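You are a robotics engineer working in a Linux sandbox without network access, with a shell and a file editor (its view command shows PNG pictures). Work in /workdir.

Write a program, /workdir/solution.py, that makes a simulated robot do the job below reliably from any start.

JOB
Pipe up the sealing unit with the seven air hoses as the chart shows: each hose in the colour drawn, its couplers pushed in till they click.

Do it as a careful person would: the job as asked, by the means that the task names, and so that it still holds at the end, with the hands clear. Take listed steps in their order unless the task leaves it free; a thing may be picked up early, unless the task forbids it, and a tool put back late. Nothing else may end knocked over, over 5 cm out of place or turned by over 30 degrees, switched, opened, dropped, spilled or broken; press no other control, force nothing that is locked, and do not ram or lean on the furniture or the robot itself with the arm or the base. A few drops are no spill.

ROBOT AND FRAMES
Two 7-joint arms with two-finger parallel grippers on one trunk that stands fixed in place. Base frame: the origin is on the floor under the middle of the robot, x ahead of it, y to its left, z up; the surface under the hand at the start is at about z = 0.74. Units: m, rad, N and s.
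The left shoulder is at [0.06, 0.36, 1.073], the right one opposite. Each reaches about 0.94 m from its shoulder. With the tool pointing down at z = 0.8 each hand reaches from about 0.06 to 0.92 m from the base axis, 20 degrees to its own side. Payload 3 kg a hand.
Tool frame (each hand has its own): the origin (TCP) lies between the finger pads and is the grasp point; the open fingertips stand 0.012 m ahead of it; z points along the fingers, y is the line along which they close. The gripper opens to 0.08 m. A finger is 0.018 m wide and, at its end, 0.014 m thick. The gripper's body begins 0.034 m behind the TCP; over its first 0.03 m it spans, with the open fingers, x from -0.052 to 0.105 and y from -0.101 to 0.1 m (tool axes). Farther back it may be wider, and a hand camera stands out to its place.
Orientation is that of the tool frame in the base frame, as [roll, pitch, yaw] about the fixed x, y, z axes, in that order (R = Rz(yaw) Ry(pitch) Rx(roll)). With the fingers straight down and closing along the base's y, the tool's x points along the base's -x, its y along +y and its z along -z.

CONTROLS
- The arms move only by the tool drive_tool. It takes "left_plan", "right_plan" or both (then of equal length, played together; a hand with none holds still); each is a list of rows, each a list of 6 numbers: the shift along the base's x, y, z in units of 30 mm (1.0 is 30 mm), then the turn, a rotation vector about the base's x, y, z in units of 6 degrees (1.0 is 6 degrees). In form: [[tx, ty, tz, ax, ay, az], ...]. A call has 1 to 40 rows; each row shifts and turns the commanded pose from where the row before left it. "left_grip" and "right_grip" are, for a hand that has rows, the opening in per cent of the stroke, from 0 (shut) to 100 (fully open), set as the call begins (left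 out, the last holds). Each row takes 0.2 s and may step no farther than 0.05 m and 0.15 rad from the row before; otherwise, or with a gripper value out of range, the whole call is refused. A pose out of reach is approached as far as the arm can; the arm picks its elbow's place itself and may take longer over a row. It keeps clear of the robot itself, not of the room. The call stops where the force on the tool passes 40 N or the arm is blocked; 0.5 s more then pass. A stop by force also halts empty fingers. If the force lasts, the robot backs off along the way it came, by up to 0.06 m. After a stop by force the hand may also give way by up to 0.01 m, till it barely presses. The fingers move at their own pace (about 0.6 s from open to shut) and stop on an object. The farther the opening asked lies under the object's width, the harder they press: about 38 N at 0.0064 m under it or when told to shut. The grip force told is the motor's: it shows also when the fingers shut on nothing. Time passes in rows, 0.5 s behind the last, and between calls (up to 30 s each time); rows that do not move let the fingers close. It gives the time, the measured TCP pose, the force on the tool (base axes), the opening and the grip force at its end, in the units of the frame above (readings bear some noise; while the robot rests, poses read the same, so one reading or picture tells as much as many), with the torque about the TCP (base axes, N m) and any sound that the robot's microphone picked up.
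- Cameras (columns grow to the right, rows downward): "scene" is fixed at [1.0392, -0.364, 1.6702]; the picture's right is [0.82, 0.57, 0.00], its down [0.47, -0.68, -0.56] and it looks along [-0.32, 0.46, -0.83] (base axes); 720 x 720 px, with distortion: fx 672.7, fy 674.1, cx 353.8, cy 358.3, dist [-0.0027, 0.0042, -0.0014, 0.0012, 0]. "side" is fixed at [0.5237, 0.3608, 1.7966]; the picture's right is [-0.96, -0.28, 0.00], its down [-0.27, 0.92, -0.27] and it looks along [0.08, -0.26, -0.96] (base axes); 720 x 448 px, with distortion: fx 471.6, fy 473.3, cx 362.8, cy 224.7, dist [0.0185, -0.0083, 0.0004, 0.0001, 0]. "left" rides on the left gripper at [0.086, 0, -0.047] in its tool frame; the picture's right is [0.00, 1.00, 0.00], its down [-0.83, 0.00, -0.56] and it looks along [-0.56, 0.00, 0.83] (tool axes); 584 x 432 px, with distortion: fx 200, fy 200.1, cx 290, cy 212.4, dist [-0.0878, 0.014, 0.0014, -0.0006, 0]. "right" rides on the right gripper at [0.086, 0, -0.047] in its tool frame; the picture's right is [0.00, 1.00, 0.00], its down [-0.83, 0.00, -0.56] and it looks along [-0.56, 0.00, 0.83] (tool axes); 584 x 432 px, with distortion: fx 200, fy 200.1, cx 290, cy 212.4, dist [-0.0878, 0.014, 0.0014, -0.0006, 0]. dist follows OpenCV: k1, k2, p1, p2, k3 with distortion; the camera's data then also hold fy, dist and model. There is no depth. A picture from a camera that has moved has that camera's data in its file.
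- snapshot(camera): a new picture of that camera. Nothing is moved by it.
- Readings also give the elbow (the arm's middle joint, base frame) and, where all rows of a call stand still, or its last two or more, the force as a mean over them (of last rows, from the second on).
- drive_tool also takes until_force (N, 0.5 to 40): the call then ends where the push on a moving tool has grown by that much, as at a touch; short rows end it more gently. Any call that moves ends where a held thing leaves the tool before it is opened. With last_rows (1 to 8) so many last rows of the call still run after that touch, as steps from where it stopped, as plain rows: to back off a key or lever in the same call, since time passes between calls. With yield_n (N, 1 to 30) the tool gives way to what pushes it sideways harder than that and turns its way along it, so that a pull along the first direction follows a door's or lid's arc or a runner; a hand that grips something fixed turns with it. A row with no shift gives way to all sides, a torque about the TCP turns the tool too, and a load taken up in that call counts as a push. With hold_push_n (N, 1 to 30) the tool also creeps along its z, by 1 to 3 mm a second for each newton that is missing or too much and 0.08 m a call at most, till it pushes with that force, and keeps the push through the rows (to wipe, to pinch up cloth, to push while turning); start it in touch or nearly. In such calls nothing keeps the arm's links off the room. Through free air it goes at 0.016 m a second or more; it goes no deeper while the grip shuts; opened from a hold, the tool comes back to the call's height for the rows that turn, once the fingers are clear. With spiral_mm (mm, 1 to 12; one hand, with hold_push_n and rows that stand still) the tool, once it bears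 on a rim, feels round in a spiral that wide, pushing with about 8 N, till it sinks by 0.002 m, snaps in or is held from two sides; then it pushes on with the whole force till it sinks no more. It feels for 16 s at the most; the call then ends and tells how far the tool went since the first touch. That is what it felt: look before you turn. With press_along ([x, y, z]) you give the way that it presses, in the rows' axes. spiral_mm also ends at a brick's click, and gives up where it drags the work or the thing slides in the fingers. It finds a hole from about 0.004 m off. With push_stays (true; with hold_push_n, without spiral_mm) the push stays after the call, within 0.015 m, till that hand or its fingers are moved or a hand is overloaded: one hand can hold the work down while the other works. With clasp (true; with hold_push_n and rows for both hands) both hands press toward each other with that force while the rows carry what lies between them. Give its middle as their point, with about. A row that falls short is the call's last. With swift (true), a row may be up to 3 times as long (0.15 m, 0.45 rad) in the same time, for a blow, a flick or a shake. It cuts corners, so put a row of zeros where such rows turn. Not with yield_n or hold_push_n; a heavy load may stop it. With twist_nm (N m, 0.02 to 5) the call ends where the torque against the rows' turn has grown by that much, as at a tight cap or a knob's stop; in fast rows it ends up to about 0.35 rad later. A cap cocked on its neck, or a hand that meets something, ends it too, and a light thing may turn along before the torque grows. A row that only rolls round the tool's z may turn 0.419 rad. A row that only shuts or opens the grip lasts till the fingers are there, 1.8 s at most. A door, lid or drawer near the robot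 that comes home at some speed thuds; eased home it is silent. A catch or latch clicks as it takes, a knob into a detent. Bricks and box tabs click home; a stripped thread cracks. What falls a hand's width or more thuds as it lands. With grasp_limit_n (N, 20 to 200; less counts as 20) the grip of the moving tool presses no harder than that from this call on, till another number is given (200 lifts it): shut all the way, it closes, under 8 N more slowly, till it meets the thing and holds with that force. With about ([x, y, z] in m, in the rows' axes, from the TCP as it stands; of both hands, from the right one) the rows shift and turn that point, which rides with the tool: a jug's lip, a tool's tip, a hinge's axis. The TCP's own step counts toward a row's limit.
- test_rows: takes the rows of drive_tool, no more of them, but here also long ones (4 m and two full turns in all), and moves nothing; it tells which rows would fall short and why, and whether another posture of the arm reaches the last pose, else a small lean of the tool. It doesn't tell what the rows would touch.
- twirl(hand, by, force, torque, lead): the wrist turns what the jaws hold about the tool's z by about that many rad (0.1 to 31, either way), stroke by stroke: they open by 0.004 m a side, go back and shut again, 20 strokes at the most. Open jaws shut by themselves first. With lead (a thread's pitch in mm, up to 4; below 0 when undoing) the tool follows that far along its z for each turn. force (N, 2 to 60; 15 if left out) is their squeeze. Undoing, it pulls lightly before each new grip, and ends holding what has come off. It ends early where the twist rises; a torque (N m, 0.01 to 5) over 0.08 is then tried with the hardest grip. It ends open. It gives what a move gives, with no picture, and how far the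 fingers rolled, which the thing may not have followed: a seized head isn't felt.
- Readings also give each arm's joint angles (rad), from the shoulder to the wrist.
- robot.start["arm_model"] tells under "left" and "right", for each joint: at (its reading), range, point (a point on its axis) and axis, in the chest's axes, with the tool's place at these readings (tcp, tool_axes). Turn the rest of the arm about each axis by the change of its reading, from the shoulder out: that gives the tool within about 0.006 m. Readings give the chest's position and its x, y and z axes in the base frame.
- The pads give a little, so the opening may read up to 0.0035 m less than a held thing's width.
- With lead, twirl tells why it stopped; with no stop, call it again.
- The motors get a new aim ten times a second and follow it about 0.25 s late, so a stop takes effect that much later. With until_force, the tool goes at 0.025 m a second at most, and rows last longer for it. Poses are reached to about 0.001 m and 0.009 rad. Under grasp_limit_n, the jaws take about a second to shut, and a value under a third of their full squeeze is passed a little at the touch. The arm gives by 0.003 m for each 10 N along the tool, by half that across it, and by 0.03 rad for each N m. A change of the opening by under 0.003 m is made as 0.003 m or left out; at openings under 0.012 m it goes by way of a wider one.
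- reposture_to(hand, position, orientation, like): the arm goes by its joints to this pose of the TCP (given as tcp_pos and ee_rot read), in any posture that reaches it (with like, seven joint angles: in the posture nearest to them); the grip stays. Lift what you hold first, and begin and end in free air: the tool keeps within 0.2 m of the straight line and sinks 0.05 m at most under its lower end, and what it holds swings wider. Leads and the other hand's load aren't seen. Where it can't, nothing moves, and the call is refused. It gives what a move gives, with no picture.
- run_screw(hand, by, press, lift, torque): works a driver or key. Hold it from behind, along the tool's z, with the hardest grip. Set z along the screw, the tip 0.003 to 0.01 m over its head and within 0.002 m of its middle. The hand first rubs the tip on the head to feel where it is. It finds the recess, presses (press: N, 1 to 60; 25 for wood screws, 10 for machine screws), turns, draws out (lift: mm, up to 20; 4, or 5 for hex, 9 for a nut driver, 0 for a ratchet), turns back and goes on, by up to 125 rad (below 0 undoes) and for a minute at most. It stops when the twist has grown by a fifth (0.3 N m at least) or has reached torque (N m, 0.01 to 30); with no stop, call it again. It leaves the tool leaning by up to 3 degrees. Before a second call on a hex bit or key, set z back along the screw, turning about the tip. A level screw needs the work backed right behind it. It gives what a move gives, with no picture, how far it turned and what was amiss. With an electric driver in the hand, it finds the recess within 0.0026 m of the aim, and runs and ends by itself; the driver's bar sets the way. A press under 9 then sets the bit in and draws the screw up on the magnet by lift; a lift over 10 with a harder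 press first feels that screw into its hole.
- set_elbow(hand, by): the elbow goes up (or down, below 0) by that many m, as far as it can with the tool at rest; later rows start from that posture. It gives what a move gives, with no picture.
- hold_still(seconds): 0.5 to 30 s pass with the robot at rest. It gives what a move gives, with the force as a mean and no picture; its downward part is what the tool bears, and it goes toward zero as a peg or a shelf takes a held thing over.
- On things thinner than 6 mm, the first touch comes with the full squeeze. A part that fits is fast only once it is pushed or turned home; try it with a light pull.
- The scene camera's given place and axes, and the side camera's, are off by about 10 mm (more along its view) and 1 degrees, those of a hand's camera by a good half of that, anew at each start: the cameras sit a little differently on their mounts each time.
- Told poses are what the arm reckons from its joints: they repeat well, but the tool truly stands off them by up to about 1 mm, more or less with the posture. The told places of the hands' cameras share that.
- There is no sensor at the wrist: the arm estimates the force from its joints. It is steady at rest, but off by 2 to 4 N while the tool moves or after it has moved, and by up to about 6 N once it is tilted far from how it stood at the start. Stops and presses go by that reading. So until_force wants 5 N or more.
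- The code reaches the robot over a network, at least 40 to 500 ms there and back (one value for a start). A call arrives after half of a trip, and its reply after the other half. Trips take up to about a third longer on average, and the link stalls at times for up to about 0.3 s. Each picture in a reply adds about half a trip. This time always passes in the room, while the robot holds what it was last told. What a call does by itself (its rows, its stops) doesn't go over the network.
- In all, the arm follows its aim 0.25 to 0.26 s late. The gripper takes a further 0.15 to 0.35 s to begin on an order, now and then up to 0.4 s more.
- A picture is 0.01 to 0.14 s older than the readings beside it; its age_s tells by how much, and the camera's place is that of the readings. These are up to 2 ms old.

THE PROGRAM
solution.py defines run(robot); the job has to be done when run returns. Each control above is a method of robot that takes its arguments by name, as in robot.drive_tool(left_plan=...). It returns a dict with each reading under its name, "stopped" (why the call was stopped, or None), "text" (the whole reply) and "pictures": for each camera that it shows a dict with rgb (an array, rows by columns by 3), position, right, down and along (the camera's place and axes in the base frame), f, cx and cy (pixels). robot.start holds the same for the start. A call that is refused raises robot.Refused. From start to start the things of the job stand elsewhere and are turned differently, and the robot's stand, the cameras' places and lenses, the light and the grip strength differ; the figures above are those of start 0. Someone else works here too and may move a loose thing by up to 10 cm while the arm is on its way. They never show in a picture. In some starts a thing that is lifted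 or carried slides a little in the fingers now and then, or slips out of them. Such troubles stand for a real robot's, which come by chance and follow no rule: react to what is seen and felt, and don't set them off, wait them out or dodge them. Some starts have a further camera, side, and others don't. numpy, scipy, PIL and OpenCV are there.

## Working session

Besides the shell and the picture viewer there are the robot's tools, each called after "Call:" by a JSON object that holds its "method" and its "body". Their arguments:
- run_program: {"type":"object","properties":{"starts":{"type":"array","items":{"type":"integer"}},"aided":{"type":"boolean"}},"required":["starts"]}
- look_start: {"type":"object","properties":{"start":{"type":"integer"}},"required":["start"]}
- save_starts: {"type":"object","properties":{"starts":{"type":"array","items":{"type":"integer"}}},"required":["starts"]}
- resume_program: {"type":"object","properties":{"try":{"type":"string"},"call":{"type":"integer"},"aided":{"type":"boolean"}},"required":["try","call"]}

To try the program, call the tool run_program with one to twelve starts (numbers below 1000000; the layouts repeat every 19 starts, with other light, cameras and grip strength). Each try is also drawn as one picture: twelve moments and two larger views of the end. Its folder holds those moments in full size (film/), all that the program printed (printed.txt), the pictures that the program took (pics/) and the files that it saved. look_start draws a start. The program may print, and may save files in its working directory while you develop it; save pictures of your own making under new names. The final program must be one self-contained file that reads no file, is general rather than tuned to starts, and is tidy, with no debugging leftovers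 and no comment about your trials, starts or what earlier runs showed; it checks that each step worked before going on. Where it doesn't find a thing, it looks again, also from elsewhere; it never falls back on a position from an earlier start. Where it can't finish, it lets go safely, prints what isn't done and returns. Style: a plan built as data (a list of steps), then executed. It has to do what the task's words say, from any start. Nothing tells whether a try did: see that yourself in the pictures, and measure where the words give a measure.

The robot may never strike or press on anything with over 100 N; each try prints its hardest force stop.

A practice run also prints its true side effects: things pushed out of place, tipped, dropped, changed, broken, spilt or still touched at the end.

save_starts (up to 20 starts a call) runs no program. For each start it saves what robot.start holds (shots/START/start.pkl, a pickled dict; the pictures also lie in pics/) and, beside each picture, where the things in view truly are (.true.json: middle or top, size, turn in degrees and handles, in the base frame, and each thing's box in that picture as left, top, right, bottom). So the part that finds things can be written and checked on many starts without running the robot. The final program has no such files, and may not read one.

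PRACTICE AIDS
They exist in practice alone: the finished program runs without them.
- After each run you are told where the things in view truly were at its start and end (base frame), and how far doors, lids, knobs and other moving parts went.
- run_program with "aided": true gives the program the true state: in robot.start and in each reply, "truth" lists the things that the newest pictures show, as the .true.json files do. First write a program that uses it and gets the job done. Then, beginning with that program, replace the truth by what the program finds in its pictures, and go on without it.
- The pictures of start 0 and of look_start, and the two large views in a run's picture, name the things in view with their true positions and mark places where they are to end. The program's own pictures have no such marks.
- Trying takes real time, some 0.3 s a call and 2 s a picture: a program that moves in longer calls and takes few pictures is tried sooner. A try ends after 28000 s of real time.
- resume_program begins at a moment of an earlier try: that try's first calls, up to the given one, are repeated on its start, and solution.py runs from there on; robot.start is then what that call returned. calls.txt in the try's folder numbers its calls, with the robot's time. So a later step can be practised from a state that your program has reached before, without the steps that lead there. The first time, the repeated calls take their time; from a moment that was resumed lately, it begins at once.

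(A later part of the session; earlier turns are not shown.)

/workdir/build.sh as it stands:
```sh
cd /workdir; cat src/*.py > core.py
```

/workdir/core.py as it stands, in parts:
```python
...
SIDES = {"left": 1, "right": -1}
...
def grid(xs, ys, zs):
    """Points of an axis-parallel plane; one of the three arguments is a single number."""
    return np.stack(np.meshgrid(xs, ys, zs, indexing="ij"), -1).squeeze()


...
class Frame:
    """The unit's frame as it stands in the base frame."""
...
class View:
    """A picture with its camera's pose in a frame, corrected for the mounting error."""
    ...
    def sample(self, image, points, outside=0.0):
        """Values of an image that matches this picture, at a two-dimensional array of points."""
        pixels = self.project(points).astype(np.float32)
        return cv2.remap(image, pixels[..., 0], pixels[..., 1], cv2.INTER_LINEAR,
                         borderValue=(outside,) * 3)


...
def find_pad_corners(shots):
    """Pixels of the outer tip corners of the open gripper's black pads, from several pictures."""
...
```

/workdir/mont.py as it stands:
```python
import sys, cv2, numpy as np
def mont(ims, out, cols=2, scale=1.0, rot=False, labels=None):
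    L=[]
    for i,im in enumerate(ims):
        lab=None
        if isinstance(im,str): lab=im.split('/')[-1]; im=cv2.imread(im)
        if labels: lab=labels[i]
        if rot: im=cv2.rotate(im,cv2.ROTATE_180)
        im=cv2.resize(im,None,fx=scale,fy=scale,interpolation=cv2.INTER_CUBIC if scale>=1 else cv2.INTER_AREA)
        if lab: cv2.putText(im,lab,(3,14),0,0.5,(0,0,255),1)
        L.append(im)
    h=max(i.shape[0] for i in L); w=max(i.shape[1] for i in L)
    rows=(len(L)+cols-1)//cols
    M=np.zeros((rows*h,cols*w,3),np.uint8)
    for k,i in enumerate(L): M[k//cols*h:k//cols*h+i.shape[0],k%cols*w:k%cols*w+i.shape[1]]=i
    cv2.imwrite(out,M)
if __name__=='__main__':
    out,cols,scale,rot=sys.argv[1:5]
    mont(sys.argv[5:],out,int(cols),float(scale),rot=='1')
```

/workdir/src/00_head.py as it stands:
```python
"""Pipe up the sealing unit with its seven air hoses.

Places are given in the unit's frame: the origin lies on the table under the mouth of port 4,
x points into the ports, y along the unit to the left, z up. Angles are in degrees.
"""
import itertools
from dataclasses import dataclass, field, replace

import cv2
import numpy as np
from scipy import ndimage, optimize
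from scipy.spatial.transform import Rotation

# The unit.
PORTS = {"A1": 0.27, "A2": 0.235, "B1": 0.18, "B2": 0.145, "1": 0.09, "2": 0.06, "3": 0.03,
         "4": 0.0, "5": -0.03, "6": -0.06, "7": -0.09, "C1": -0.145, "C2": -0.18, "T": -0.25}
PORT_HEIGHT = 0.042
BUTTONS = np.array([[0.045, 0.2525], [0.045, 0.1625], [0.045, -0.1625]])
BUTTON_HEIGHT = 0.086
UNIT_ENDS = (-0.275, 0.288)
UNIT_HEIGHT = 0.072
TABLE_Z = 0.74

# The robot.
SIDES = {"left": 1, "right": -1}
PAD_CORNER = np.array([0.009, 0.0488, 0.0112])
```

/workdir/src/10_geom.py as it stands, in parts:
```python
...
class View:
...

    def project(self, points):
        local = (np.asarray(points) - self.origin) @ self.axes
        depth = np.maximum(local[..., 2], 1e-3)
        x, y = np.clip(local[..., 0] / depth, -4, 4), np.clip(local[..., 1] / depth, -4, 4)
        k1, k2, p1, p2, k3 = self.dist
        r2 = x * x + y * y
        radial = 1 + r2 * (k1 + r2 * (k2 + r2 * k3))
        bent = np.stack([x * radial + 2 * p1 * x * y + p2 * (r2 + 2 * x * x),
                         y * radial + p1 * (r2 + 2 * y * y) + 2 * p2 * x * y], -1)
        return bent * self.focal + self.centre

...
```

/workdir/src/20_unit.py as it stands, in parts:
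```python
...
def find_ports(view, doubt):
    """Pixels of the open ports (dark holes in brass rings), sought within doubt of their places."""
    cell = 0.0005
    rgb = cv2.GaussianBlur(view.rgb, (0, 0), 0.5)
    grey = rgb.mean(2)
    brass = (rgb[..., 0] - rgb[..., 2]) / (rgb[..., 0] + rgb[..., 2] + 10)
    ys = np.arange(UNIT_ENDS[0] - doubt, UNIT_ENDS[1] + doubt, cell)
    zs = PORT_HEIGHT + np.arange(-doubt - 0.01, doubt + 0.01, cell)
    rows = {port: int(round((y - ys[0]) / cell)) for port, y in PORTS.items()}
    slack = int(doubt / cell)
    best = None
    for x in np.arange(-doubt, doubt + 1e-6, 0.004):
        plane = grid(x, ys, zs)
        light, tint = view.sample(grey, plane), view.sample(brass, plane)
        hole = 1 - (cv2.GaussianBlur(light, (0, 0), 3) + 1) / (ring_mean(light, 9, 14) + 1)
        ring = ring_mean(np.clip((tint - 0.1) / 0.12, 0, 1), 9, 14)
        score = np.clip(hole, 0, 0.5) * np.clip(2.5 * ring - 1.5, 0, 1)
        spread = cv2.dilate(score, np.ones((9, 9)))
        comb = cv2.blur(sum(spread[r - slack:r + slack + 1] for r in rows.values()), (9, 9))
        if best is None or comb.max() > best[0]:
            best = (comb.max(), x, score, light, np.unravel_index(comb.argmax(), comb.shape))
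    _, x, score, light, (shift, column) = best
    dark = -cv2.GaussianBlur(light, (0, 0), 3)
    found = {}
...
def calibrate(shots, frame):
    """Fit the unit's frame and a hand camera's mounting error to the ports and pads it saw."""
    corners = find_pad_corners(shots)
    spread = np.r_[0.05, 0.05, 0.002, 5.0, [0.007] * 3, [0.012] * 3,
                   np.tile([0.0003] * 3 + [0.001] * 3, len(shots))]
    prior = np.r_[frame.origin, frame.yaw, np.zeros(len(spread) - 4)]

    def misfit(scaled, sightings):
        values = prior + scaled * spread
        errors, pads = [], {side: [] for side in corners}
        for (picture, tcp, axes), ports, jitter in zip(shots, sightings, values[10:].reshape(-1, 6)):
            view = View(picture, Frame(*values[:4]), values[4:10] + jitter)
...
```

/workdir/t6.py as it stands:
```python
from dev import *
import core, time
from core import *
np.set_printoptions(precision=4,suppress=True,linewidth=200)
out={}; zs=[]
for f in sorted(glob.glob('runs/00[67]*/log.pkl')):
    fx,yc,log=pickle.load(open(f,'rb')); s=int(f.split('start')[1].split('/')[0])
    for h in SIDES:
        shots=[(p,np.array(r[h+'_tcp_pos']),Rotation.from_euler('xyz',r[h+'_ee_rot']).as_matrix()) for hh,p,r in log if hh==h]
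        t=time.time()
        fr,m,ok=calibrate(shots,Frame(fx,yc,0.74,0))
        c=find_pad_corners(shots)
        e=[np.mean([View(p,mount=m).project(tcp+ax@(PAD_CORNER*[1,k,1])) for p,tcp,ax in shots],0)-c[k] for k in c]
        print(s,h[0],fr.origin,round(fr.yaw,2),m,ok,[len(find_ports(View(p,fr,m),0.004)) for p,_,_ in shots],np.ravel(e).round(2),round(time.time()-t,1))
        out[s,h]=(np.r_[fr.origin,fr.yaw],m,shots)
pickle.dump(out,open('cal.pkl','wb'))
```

View /workdir/start0/pics/000_scene.png

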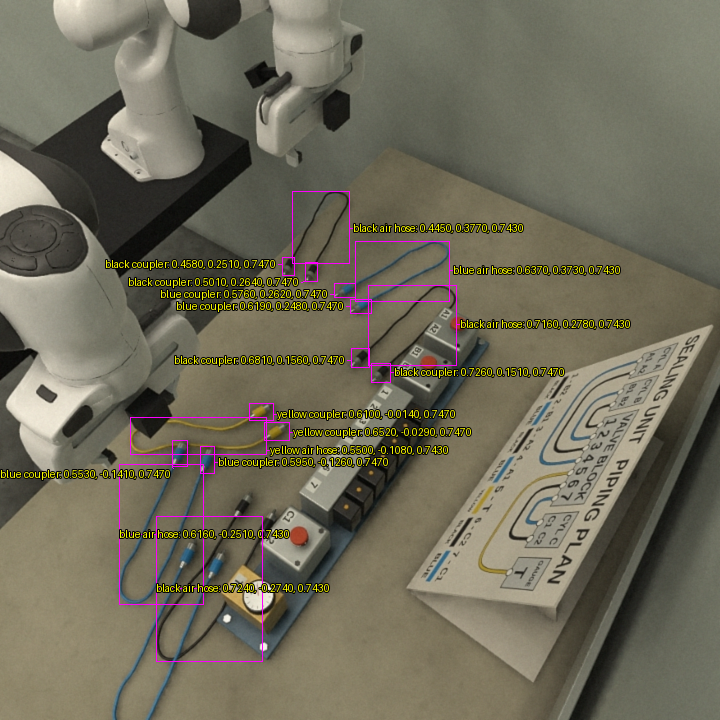

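```bash
cd /workdir && ls shots/0 shots/0/pics; python3 - <<'E'
import json,glob
for f in sorted(glob.glob('shots/0/pics/*.true.json'))[:1]:
    print(f); print(open(f).read()[:1500])
E
python3 - <<'E'
from dev import *
fs=[f'shots/{s}/pics/'+[x for x in sorted(__import__('os').listdir(f'shots/{s}/pics')) if 'scene' in x and x.endswith('.png')][0] for s in range(19)]
print(fs[0])
E
```

```text
shots/0:
pics
start.pkl

shots/0/pics:
000_left.json
000_left.png
000_left.true.json
000_right.json
000_right.png
000_right.true.json
000_scene.json
000_scene.png
000_scene.true.json
000_side.json
000_side.png
000_side.true.json
shots/0/pics/000_left.true.json
{"time_s": 0.0, "things": [{"name": "black air hose", "centre": [0.445, 0.377, 0.743], "corners": [[0.403, 0.46, 0.74], [0.453, 0.27, 0.747], [0.496, 0.283, 0.747], [0.44, 0.466, 0.743]], "top_z": 0.747, "box": [293, 45, 430, 123]}, {"name": "black coupler", "centre": [0.458, 0.251, 0.747], "size": [0.014, 0.014, 0.044], "yaw": -164.0, "tilt": 90, "foot_top_z": [0.739, 0.755], "box": [266, 84, 294, 99]}, {"name": "black coupler", "centre": [0.501, 0.264, 0.747], "size": [0.014, 0.014, 0.044], "yaw": -164.0, "tilt": 90, "foot_top_z": [0.739, 0.755], "box": [275, 115, 301, 127]}, {"name": "blue air hose", "centre": [0.616, -0.251, 0.743], "corners": [[0.559, -0.16, 0.747], [0.627, -0.339, 0.742], [0.661, -0.33, 0.742], [0.602, -0.144, 0.747]], "top_z": 0.747, "box": [22, 161, 90, 206]}, {"name": "blue coupler", "centre": [0.553, -0.141, 0.747], "size": [0.014, 0.014, 0.044], "yaw": -169.0, "tilt": 90, "foot_top_z": [0.74, 0.754], "box": [71, 151, 89, 164]}, {"name": "blue coupler", "centre": [0.595, -0.126, 0.747], "size": [0.014, 0.014, 0.044], "yaw": 124.0, "tilt": 90, "foot_top_z": [0.74, 0.754], "box": [89, 172, 105, 183]},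 {"name": "black air hose", "centre": [0.716, 0.278, 0.743], "corners": [[0.683, 0.176, 0.747], [0.728, 0.171, 0.747], [0.746, 0.362, 0.742], [0.709, 0.371, 0.742]], "top_z": 0.747, "box": [248, 211, 338, 235]}, {"name": "black coupler", "centre": [0.681, 0.156, 0.747], "size": [0.014, 0.014, 0.044], "yaw": 0.0, "tilt": 90, "foot_top_z": [0.74, 0.754], "b
shots/0/pics/000_scene.png
```

```bash
cd /workdir && cat > t7.py <<'E'
from dev import *
from core import *
cal=pickle.load(open('cal.pkl','rb'))
ims=[]
for s in range(19,38):
    xs=np.arange(0.08,-0.40,-0.001); ys=np.arange(0.62,-0.62,-0.001)
    P=grid(xs,ys,0.005)
    acc=np.zeros(P.shape); 
    for h in SIDES:
        fr,m,shots=cal[s,h]
        fr=fr.copy(); 
        v=View(shots[0][0],Frame(*fr),m)
        im=v.sample(v.rgb,P)
        sel=(P[...,1]*SIDES[h]>=0)
        acc[sel]=im[sel]
    ims.append(np.ascontiguousarray(acc[...,::-1].astype(np.uint8)))
mont(ims[:8],'v/o1.png',2,0.75,False,[str(i) for i in range(8)])
mont(ims[8:16],'v/o2.png',2,0.75,False,[str(i) for i in range(8,16)])
mont(ims[16:],'v/o3.png',2,0.75,False,[str(i) for i in range(16,19)])
mont([np.ascontiguousarray(cal[19,h][2][k][0]['rgb'][...,::-1]) for k in (0,1) for h in SIDES],'v/a.png',2,1.3,True)
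E
python3 t7.py
```

```text
(no output)
```

View /workdir/v/a.png

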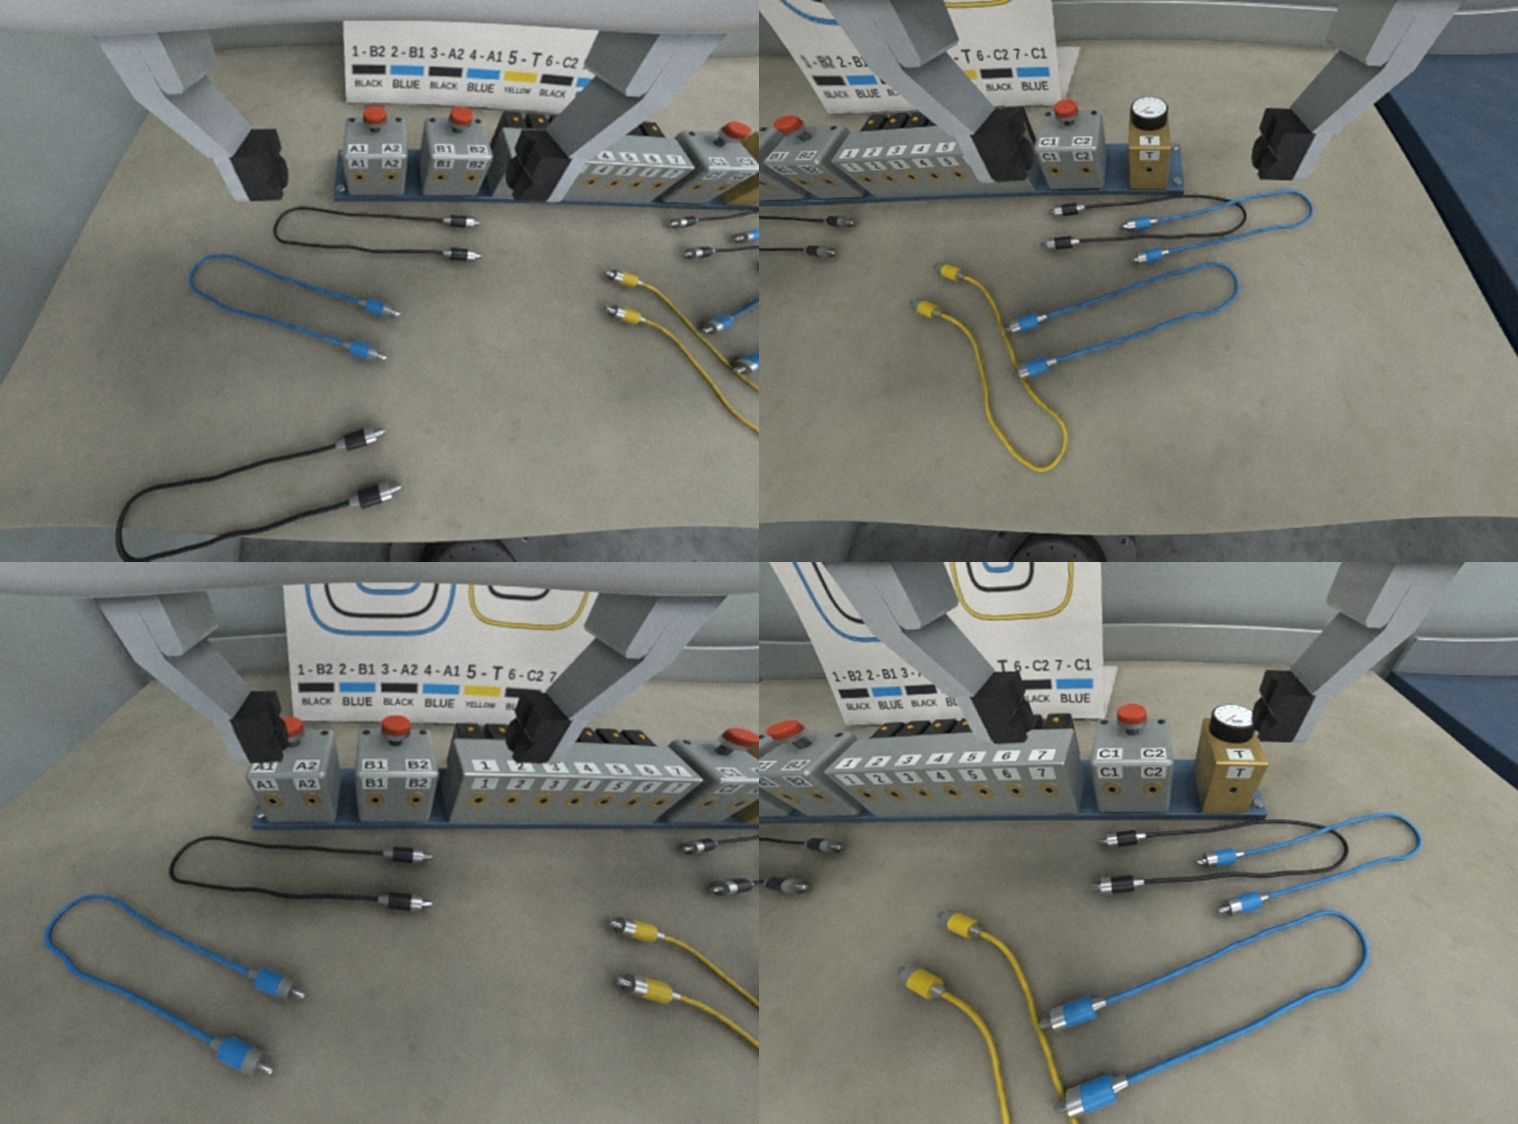

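View /workdir/v/o1.png

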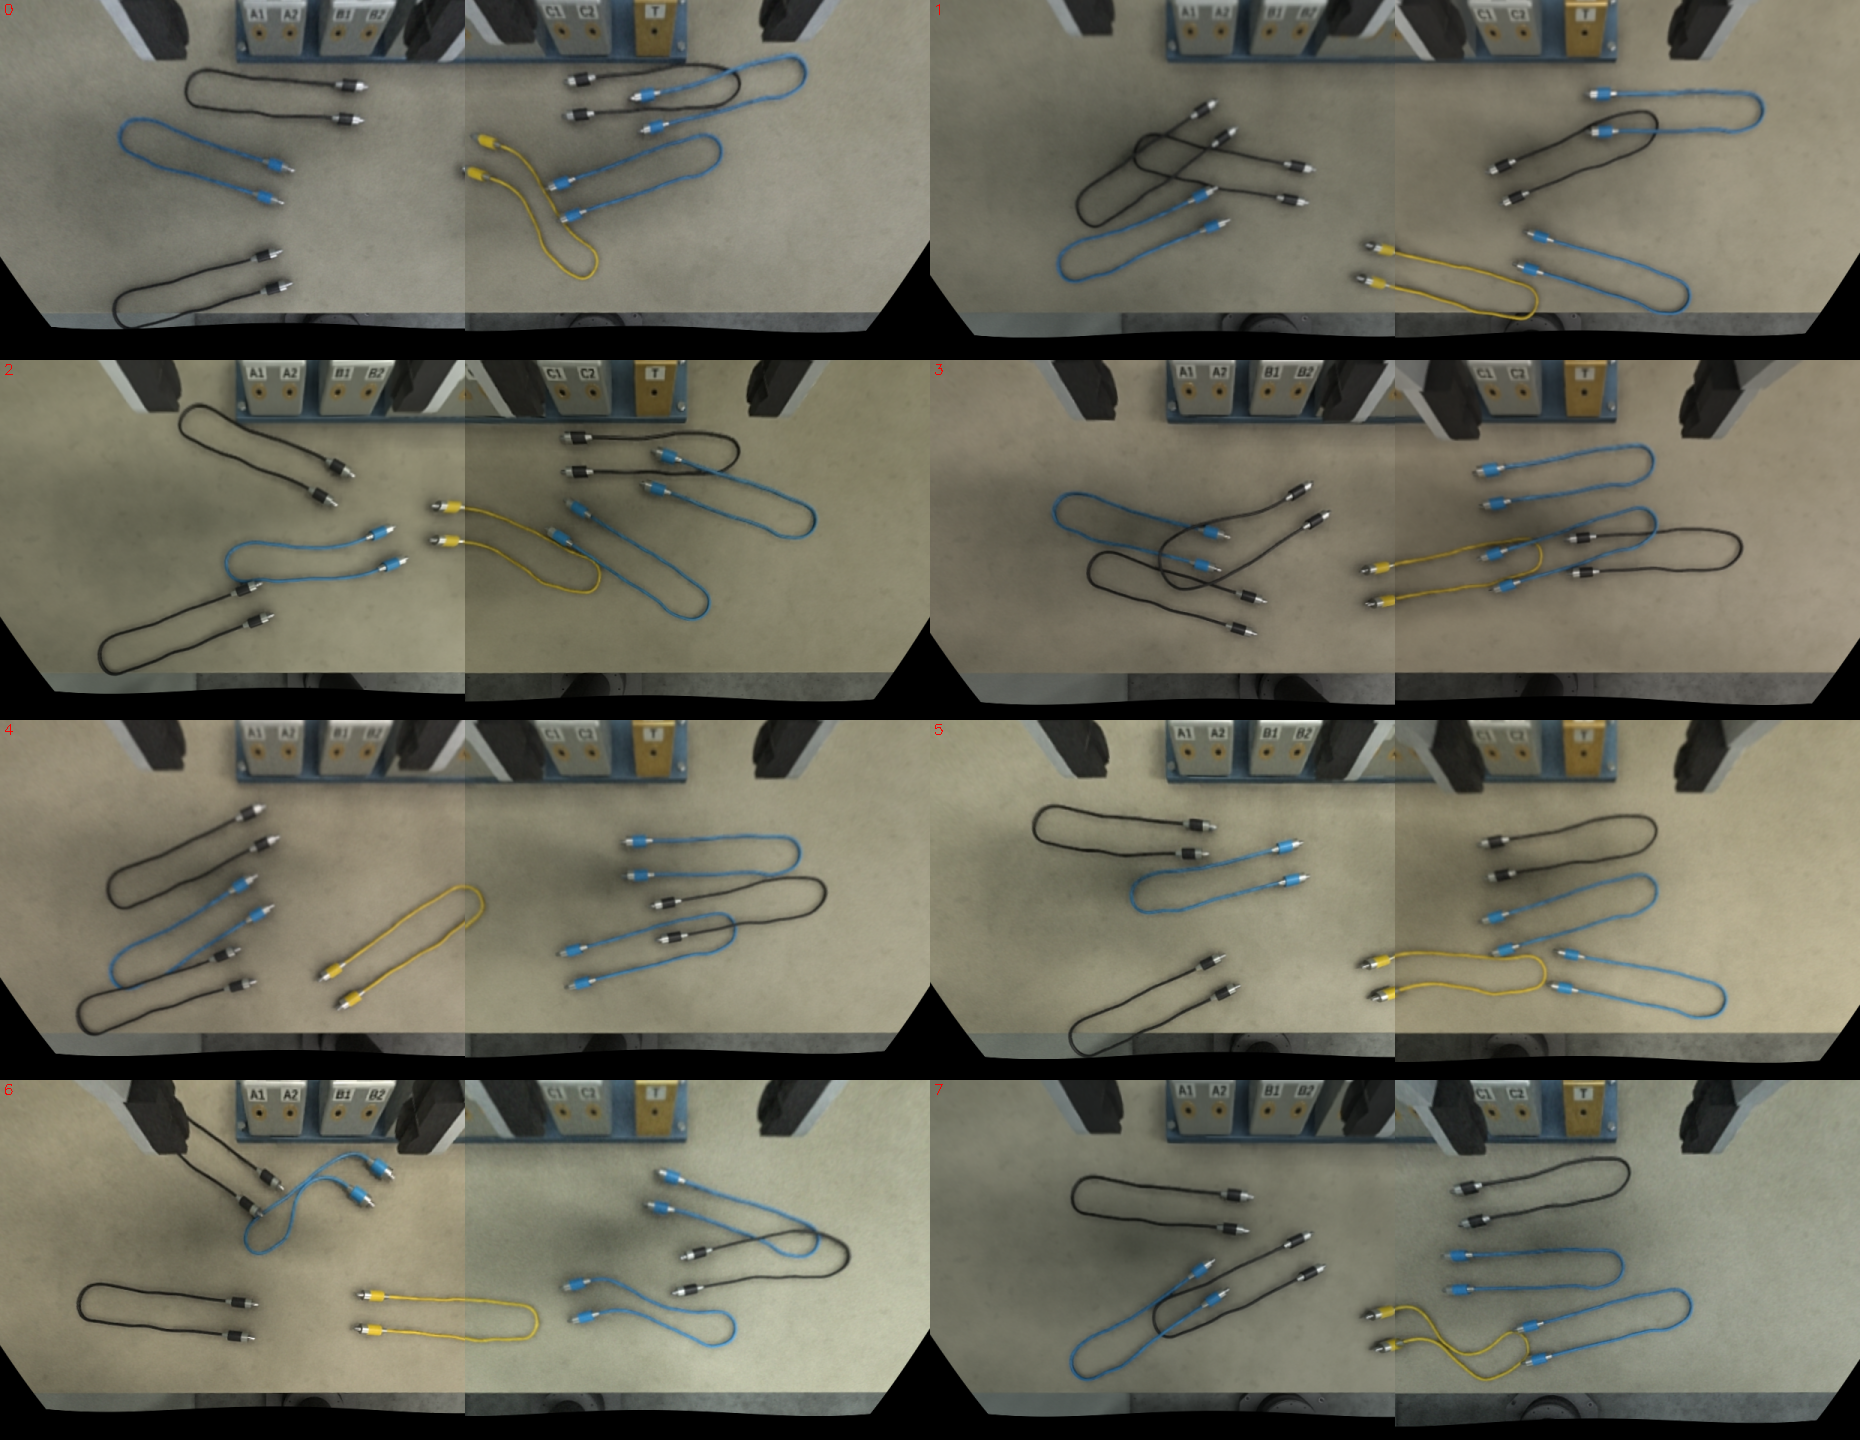

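View /workdir/v/o2.png

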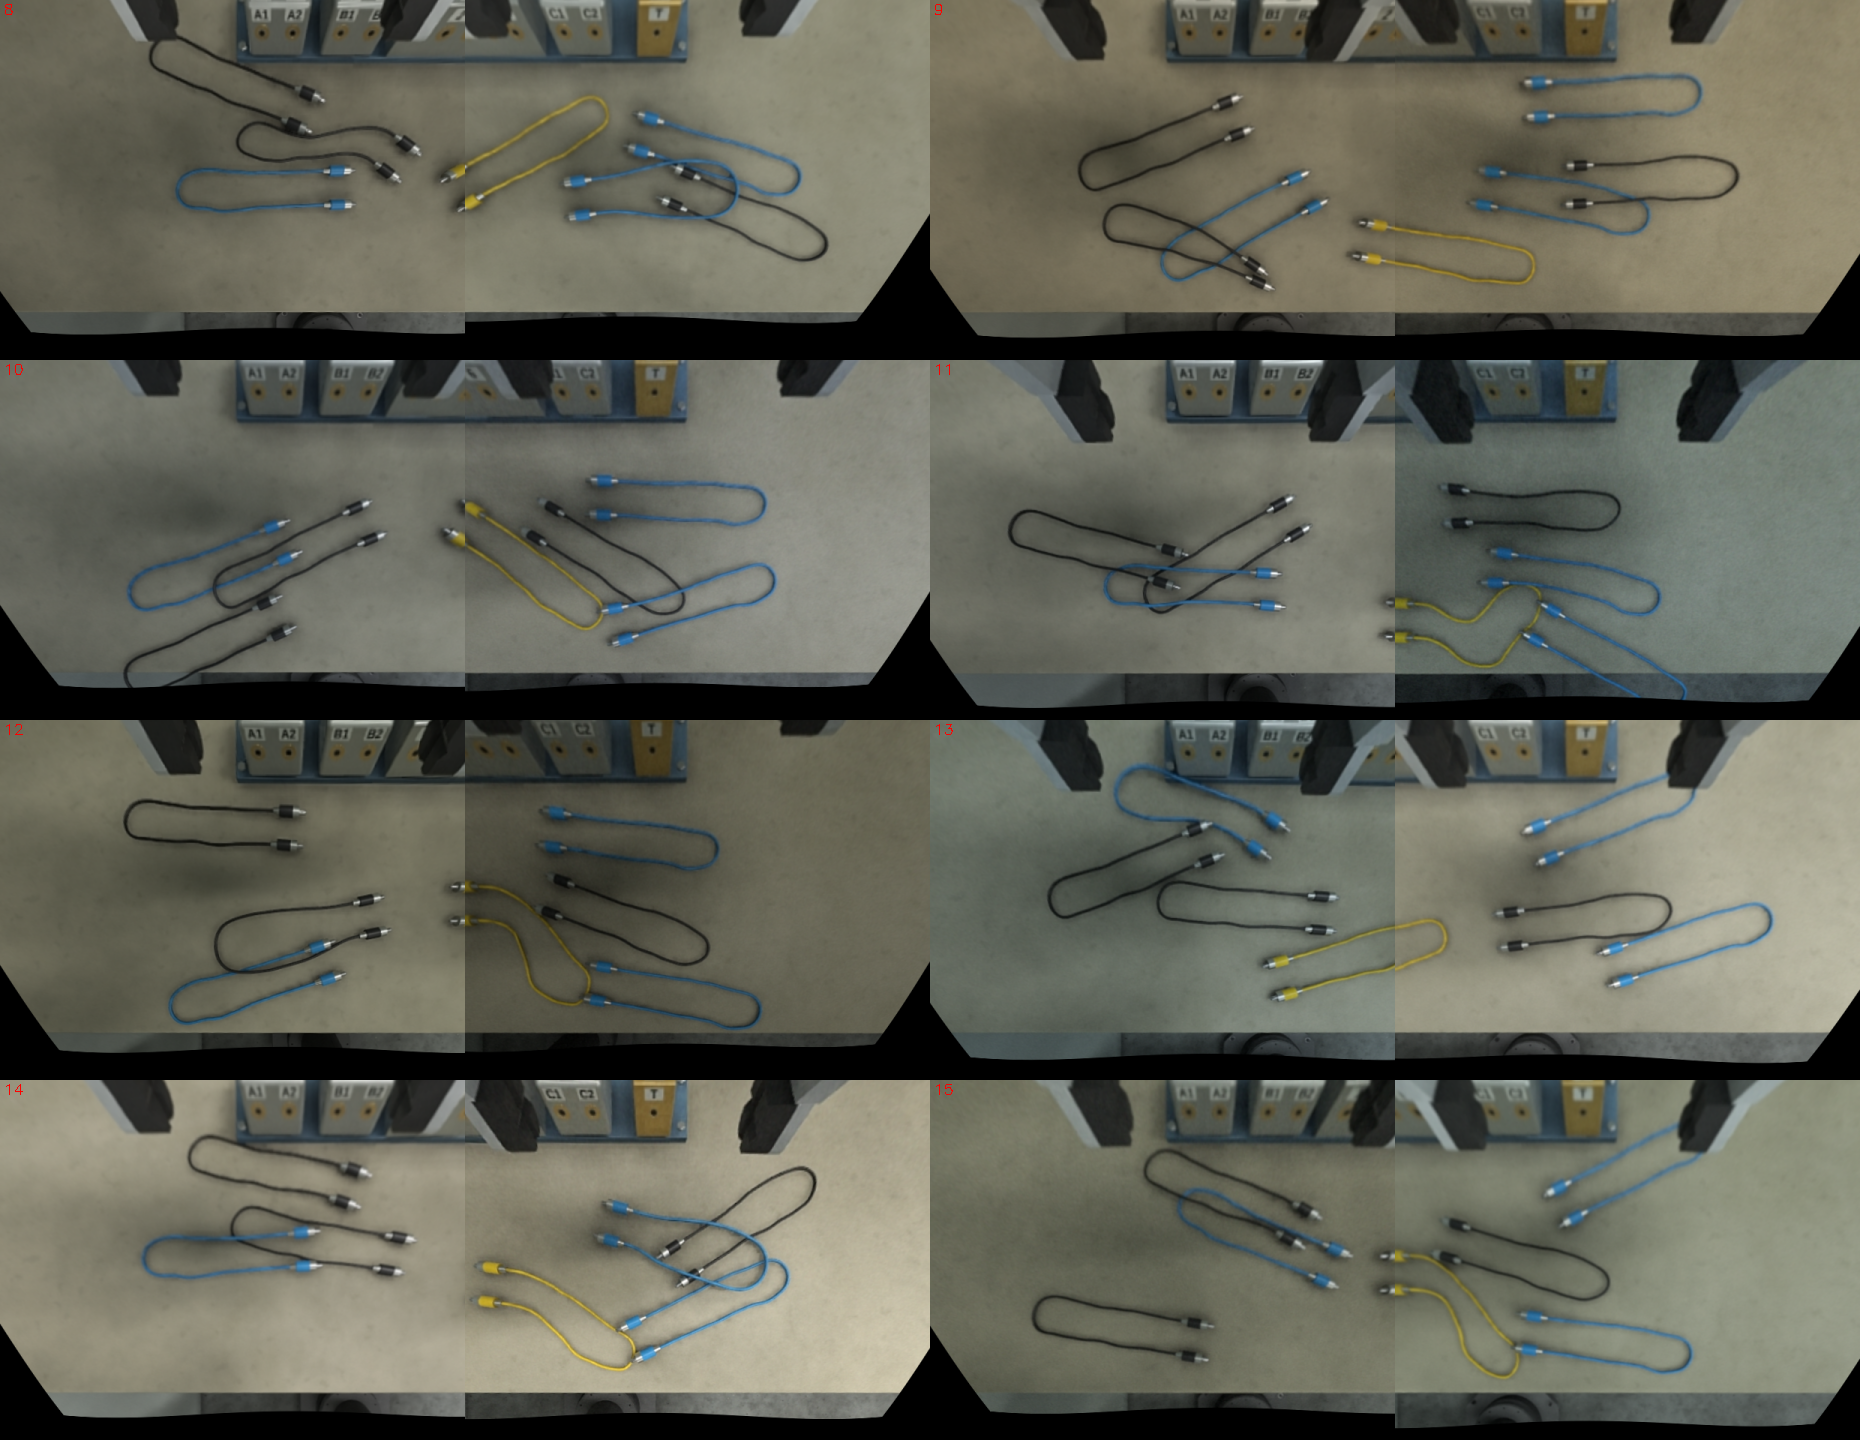

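View /workdir/v/o3.png

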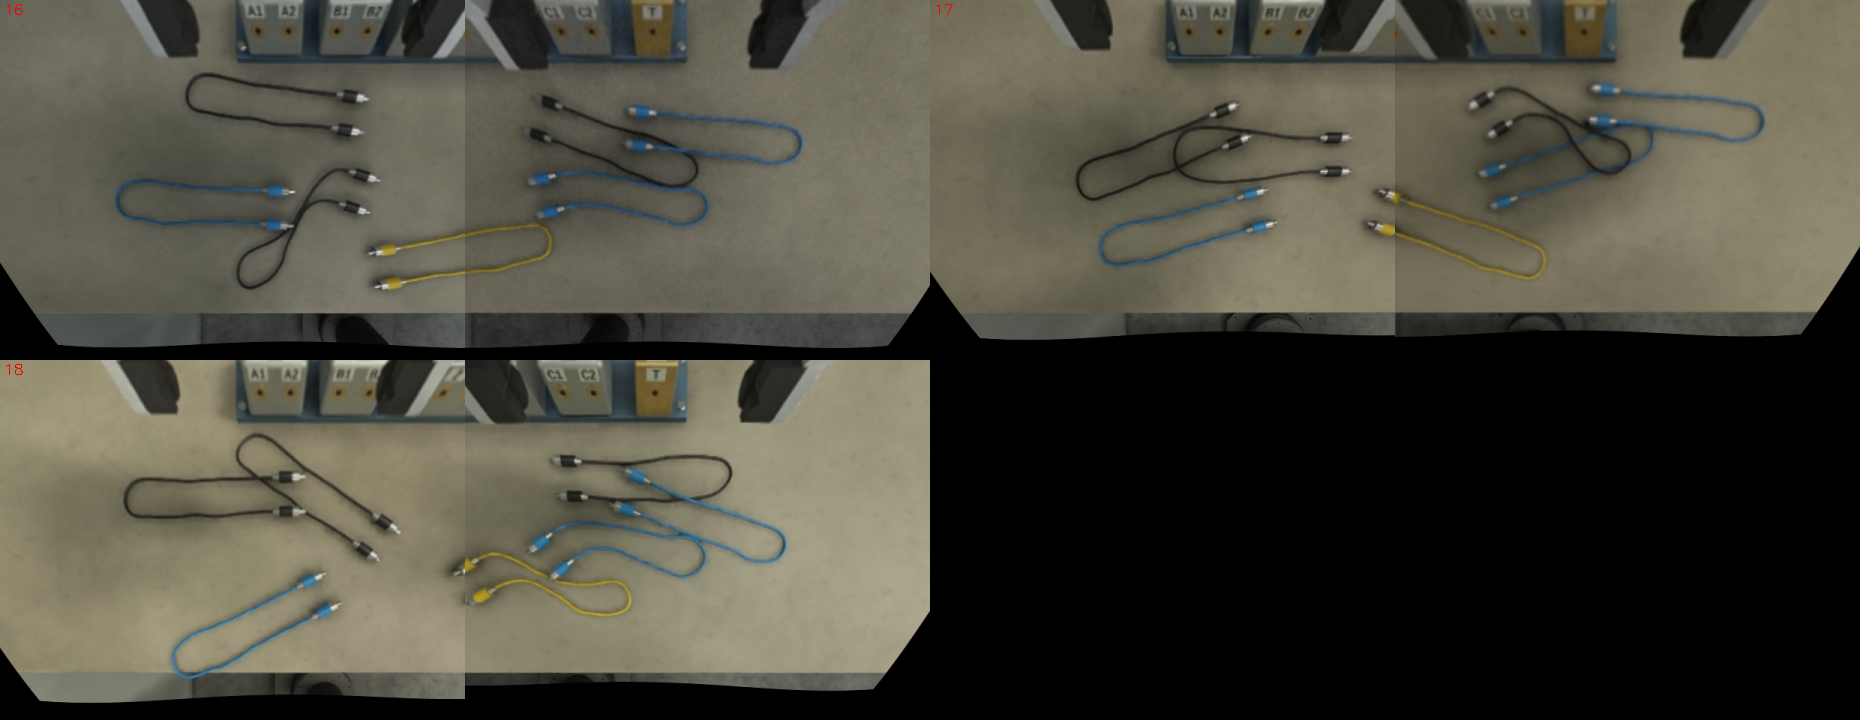

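```bash
cd /workdir && python3 - <<'E'
import re
s=open('src/00_head.py').read()
s=s.replace("PORT_HEIGHT = 0.042","PORT_HEIGHT = 0.040").replace("0.0488","0.0495")
open('src/00_head.py','w').write(s)
s=open('src/10_geom.py').read()
s=s.replace('''    def project(self, points):''','''    def balanced(self):
        """The picture, scaled in each channel so that the table in front of the unit reads 1."""
        table = self.sample(self.rgb, grid(np.arange(-0.3, -0.02, 0.004),
                                           np.arange(-0.5, 0.5, 0.004), 0.0), np.nan)
        return self.rgb / np.nanmedian(table.reshape(-1, 3), 0)

    def project(self, points):''')
open('src/10_geom.py','w').write(s)
s=open('src/20_unit.py').read()
s=s.replace('''    rgb = cv2.GaussianBlur(view.rgb, (0, 0), 0.5)
    grey''','''    rgb = cv2.GaussianBlur(130 * view.balanced(), (0, 0), 0.5)
    grey''').replace("(tint - 0.1) / 0.12","(tint - 0.01) / 0.12")
s=s.replace("np.r_[0.05, 0.05, 0.002, 5.0","np.r_[0.05, 0.05, 0.01, 5.0")
open('src/20_unit.py','w').write(s)
E
sh build.sh; python3 t6.py 2>&1 | cut -c1-170
```

```text
19 l [0.7604 0.0006 0.7398] 0.15 [ 0.006   0.0014  0.0099 -0.0116  0.0001  0.0007] True [8, 11, 8, 8] [-0.64  0.11  0.4  -0.26] 4.9
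19 r [ 0.7613 -0.0009  0.7409] -0.12 [ 0.0012 -0.0034  0.0106 -0.0078 -0.0029  0.004 ] True [8, 10, 7, 7] [-0.88  0.12  0.73 -0.02] 4.6
20 l [0.7609 0.0504 0.7406] 0.25 [ 0.0051 -0.0088  0.0032 -0.0055  0.0072  0.0009] True [7, 11, 8, 7] [-0.41 -0.33  0.12 -0.02] 4.4
20 r [0.7602 0.0499 0.7401] 0.02 [-0.0029  0.0004  0.0017  0.0054 -0.0003 -0.0055] True [8, 11, 7, 7] [-1.03  0.1   0.7   0.05] 5.1
21 l [0.6601 0.0003 0.7403] 0.12 [ 0.0009 -0.0026  0.0051 -0.0149 -0.0018 -0.0017] True [9, 12, 8, 8] [-1.11  0.25  0.74 -0.2 ] 4.5
21 r [ 0.6614 -0.0005  0.7411] -0.17 [ 0.0004 -0.0032 -0.0002  0.0006 -0.0006  0.0013] True [9, 12, 7, 7] [-0.47 -0.4   0.27  0.01] 4.9
22 l [0.6607 0.0999 0.7398] 0.15 [ 0.0008 -0.0037  0.0012 -0.0078  0.0028  0.0024] True [9, 12, 8, 8] [-1.25 -0.14  0.8   0.08] 4.0
22 r [0.661  0.0987 0.7403] -0.15 [ 0.0019  0.005   0.0012 -0.0016 -0.0106  0.0083] True [9, 12, 7, 7] [-1.04  0.2   0.93 -0.05] 4.6
23 l [0.6605 0.0501 0.74  ] 0.11 [ 0.0006 -0.0036  0.0047 -0.0086  0.0044  0.01  ] True [7, 12, 8, 8] [-0.95 -0.09  0.57  0.07] 4.5
23 r [0.6606 0.0484 0.7398] -0.27 [-0.0012  0.0004  0.0048 -0.0038 -0.0034 -0.0074] True [8, 11, 7, 7] [-1.22 -0.13  0.87  0.18] 4.5
24 l [ 0.7111 -0.0493  0.7404] 0.05 [-0.0042 -0.0017  0.0034 -0.0066  0.0092 -0.001 ] True [11, 13, 8, 8] [-1.41 -0.01  0.76  0.06] 4.4
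24 r [ 0.7103 -0.0497  0.74  ] -0.13 [ 0.0011  0.0019 -0.0075 -0.006  -0.0016  0.0005] True [7, 10, 7, 7] [ 0.2  -0.38] 4.3
25 l [ 0.7104 -0.0998  0.74  ] 0.09 [ 0.0042  0.0071  0.007  -0.0023  0.0058  0.0068] True [9, 13, 8, 9] [-0.89  0.37  0.77 -0.34] 4.8
25 r [ 0.7105 -0.0999  0.7398] -0.03 [ 0.0032 -0.0011  0.0059 -0.0078 -0.0062 -0.0016] True [6, 9, 7, 7] [-1.37  0.26  0.51 -0.02] 4.7
26 l [0.7607 0.1001 0.7404] 0.18 [ 0.0052 -0.0028  0.009  -0.0173  0.0022  0.001 ] True [10, 13, 8, 9] [-0.65 -0.5   0.2   0.28] 3.9
26 r [0.7604 0.0994 0.7401] -0.21 [ 0.0016  0.0018 -0.0039 -0.0064  0.0023 -0.0004] True [9, 12, 7, 7] [-0.9   0.07  0.97 -0.1 ] 4.6
27 l [0.7607 0.0002 0.741 ] 0.13 [ 0.0038 -0.0062 -0.0009 -0.0023  0.0129  0.0035] True [10, 12, 7, 7] [-0.96 -0.06  0.7   0.04] 4.1
27 r [ 0.7614 -0.0009  0.7407] -0.07 [-0.0035 -0.0024  0.0139 -0.0046 -0.0055  0.0011] True [8, 11, 7, 7] [-0.31 -0.12  0.11 -0.08] 4.8
28 l [0.7611 0.0001 0.7411] 0.06 [-0.003  -0.0011  0.0006 -0.003   0.0032 -0.0039] True [10, 12, 8, 7] [-0.88 -0.23  0.72  0.13] 4.8
28 r [0.7597 0.0008 0.7405] 0.01 [-0.0025 -0.0055  0.0028 -0.0056 -0.0111  0.0007] True [8, 12, 7, 7] [-0.15 -0.34] 4.0
29 l [ 0.7599 -0.0001  0.7408] 0.13 [-0.0001 -0.0048  0.0083 -0.0085  0.0065  0.0014] True [10, 12, 8, 9] [-0.73 -0.18] 3.7
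29 r [ 0.7607 -0.0003  0.7398] 0.0 [ 0.0083 -0.0034  0.0108  0.0031  0.0046 -0.008 ] True [10, 11, 7, 6] [ 0.34 -0.35] 3.8
30 l [ 0.7109 -0.0502  0.7402] 0.1 [-0.0011  0.0033 -0.0018 -0.0009 -0.0025 -0.0037] True [11, 13, 8, 8] [-0.96  0.08  0.81 -0.28] 4.5
30 r [ 0.709  -0.0485  0.7404] -0.0 [ 0.0016  0.0101  0.0029 -0.0013 -0.0015  0.0004] True [8, 12, 7, 8] [ 0.23 -0.29] 3.7
31 l [ 0.6606 -0.0998  0.74  ] 0.15 [0.0071 0.     0.0096 0.0016 0.003  0.0025] True [9, 13, 8, 9] [-0.86 -0.19  0.49  0.  ] 4.2
31 r [ 0.6596 -0.1004  0.7404] 0.07 [-0.0008 -0.0074  0.0189 -0.0023  0.0012 -0.015 ] True [12, 11, 6, 9] [ 0.42 -0.12] 3.9
32 l [0.7611 0.0507 0.7401] 0.14 [-0.0038  0.0018 -0.0001 -0.0061  0.0012 -0.0007] True [9, 11, 8, 8] [-0.92 -0.02  0.42 -0.13] 4.3
32 r [0.76   0.05   0.7405] 0.05 [-0.0017  0.0009 -0.0002 -0.0063 -0.0135 -0.0016] True [7, 10, 7, 7] [-1.71 -0.17  1.01  0.51] 4.1
33 l [0.7113 0.0514 0.7402] 0.2 [-0.0031 -0.0024  0.0085 -0.0009  0.0003 -0.0085] True [9, 12, 8, 8] [-0.69 -0.09  0.39 -0.11] 4.5
33 r [0.7088 0.0511 0.7411] 0.06 [-0.003   0.0042 -0.      0.0019 -0.0003 -0.0038] True [9, 12, 7, 8] [ 0.38 -0.27] 4.6
34 l [ 0.7603 -0.0998  0.7391] 0.12 [ 0.0096  0.0034  0.0103  0.0022 -0.0057 -0.0072] True [6, 11, 8, 8] [-0.6  -0.04  0.37 -0.17] 4.1
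34 r [ 0.7597 -0.0989  0.7405] 0.32 [-0.0005 -0.     -0.0059 -0.0022  0.0131 -0.0013] True [6, 10, 7, 6] [-0.7  -0.07  0.33  0.28] 4.2
35 l [0.6605 0.0499 0.7402] 0.19 [ 0.0041 -0.0053 -0.0003  0.0022 -0.0031  0.0004] True [9, 12, 9, 9] [-0.37  0.12  0.38 -0.41] 5.0
35 r [0.6598 0.0497 0.7402] 0.07 [-0.0035 -0.0002 -0.0014  0.0051  0.0028  0.0087] True [7, 11, 7, 6] [-1.12  0.17  0.8   0.06] 5.2
36 l [0.7605 0.0498 0.7402] 0.11 [ 0.0006 -0.0043  0.0026 -0.0052  0.0057 -0.0102] True [10, 13, 8, 8] [-1.23 -0.37  0.41  0.3 ] 5.0
36 r [0.761  0.0498 0.74  ] -0.02 [0.0009 0.0002 0.0064 0.0077 0.0007 0.0003] True [7, 11, 7, 7] [-0.46 -0.3   0.52  0.14] 4.7
37 l [ 0.7111 -0.0496  0.7406] 0.14 [-0.0009 -0.0044 -0.0033 -0.0027  0.0124 -0.0058] True [11, 12, 8, 7] [-0.58 -0.23  0.51  0.08] 5.3
37 r [ 0.7076 -0.0483  0.7402] 0.11 [-0.0034  0.0041  0.0059 -0.0032 -0.0069  0.0078] True [8, 12, 7, 8] [ 0.03 -0.29] 4.5
```

```bash
cd /workdir && sed -i 's/0.0495/0.0499/' src/00_head.py && sh build.sh && cat > t8.py <<'E'
from dev import *
from core import *
cal=pickle.load(open('cal.pkl','rb'))
ims=[]
for s,h in [(24,'right'),(28,'right'),(29,'left'),(37,'right'),(19,'right'),(19,'left')]:
    fr,m,shots=cal[s,h]
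    br=np.max([p['rgb'].mean(2) for p,_,_ in shots],0)
    p,tcp,ax=shots[0]
    c=find_pad_corners(shots); print(s,h,c)
    for side in (1,-1):
        g=View(p).project(tcp+ax@(PAD_CORNER*[1,side,1])); l,t=np.round(g).astype(int)-50
        ims.append(cv2.cvtColor(br[t:t+101,l:l+101].astype(np.uint8),cv2.COLOR_GRAY2BGR))
mont(ims,'v/a.png',6,2.5)
E
python3 t8.py; ls runs/00[345]*/pics/*.png | wc -l; ls runs/005_start0/pics/*.png runs/004_start0/pics/*.png
```

```text
24 right {-1: array([191.02023557, 268.08298478])}
28 right {-1: array([189.2660715 , 290.03787051])}
29 left {1: array([401.02443344, 291.26209372])}
37 right {-1: array([187.07035322, 273.46126199])}
19 right {1: array([405.65249053, 292.22105557]), -1: array([171.4515546 , 293.17674544])}
19 left {1: array([392.59406507, 277.39252681]), -1: array([160.09247955, 277.15584444])}
54
runs/004_start0/pics/000_left.png
runs/004_start0/pics/000_right.png
runs/004_start0/pics/000_scene.png
runs/004_start0/pics/000_side.png
runs/004_start0/pics/005_left.png
runs/004_start0/pics/007_left.png
runs/004_start0/pics/009_left.png
runs/004_start0/pics/012_left.png
runs/004_start0/pics/013_scene.png
runs/004_start0/pics/015_left.png
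runs/004_start0/pics/017_right.png
runs/004_start0/pics/032_left.png
runs/004_start0/pics/033_right.png
runs/004_start0/pics/043_left.png
runs/004_start0/pics/044_right.png
runs/004_start0/pics/045_scene.png
runs/005_start0/pics/000_left.png
runs/005_start0/pics/000_right.png
runs/005_start0/pics/000_scene.png
runs/005_start0/pics/000_side.png
runs/005_start0/pics/010_right.png
runs/005_start0/pics/011_left.png
runs/005_start0/pics/014_right.png
runs/005_start0/pics/015_left.png
runs/005_start0/pics/017_right.png
runs/005_start0/pics/018_left.png
runs/005_start0/pics/020_right.png
runs/005_start0/pics/022_left.png
runs/005_start0/pics/024_right.png
runs/005_start0/pics/025_left.png
runs/005_start0/pics/027_scene.png
runs/005_start0/pics/030_right.png
runs/005_start0/pics/031_left.png
runs/005_start0/pics/034_right.png
runs/005_start0/pics/035_left.png
runs/005_start0/pics/037_right.png
runs/005_start0/pics/038_left.png
```

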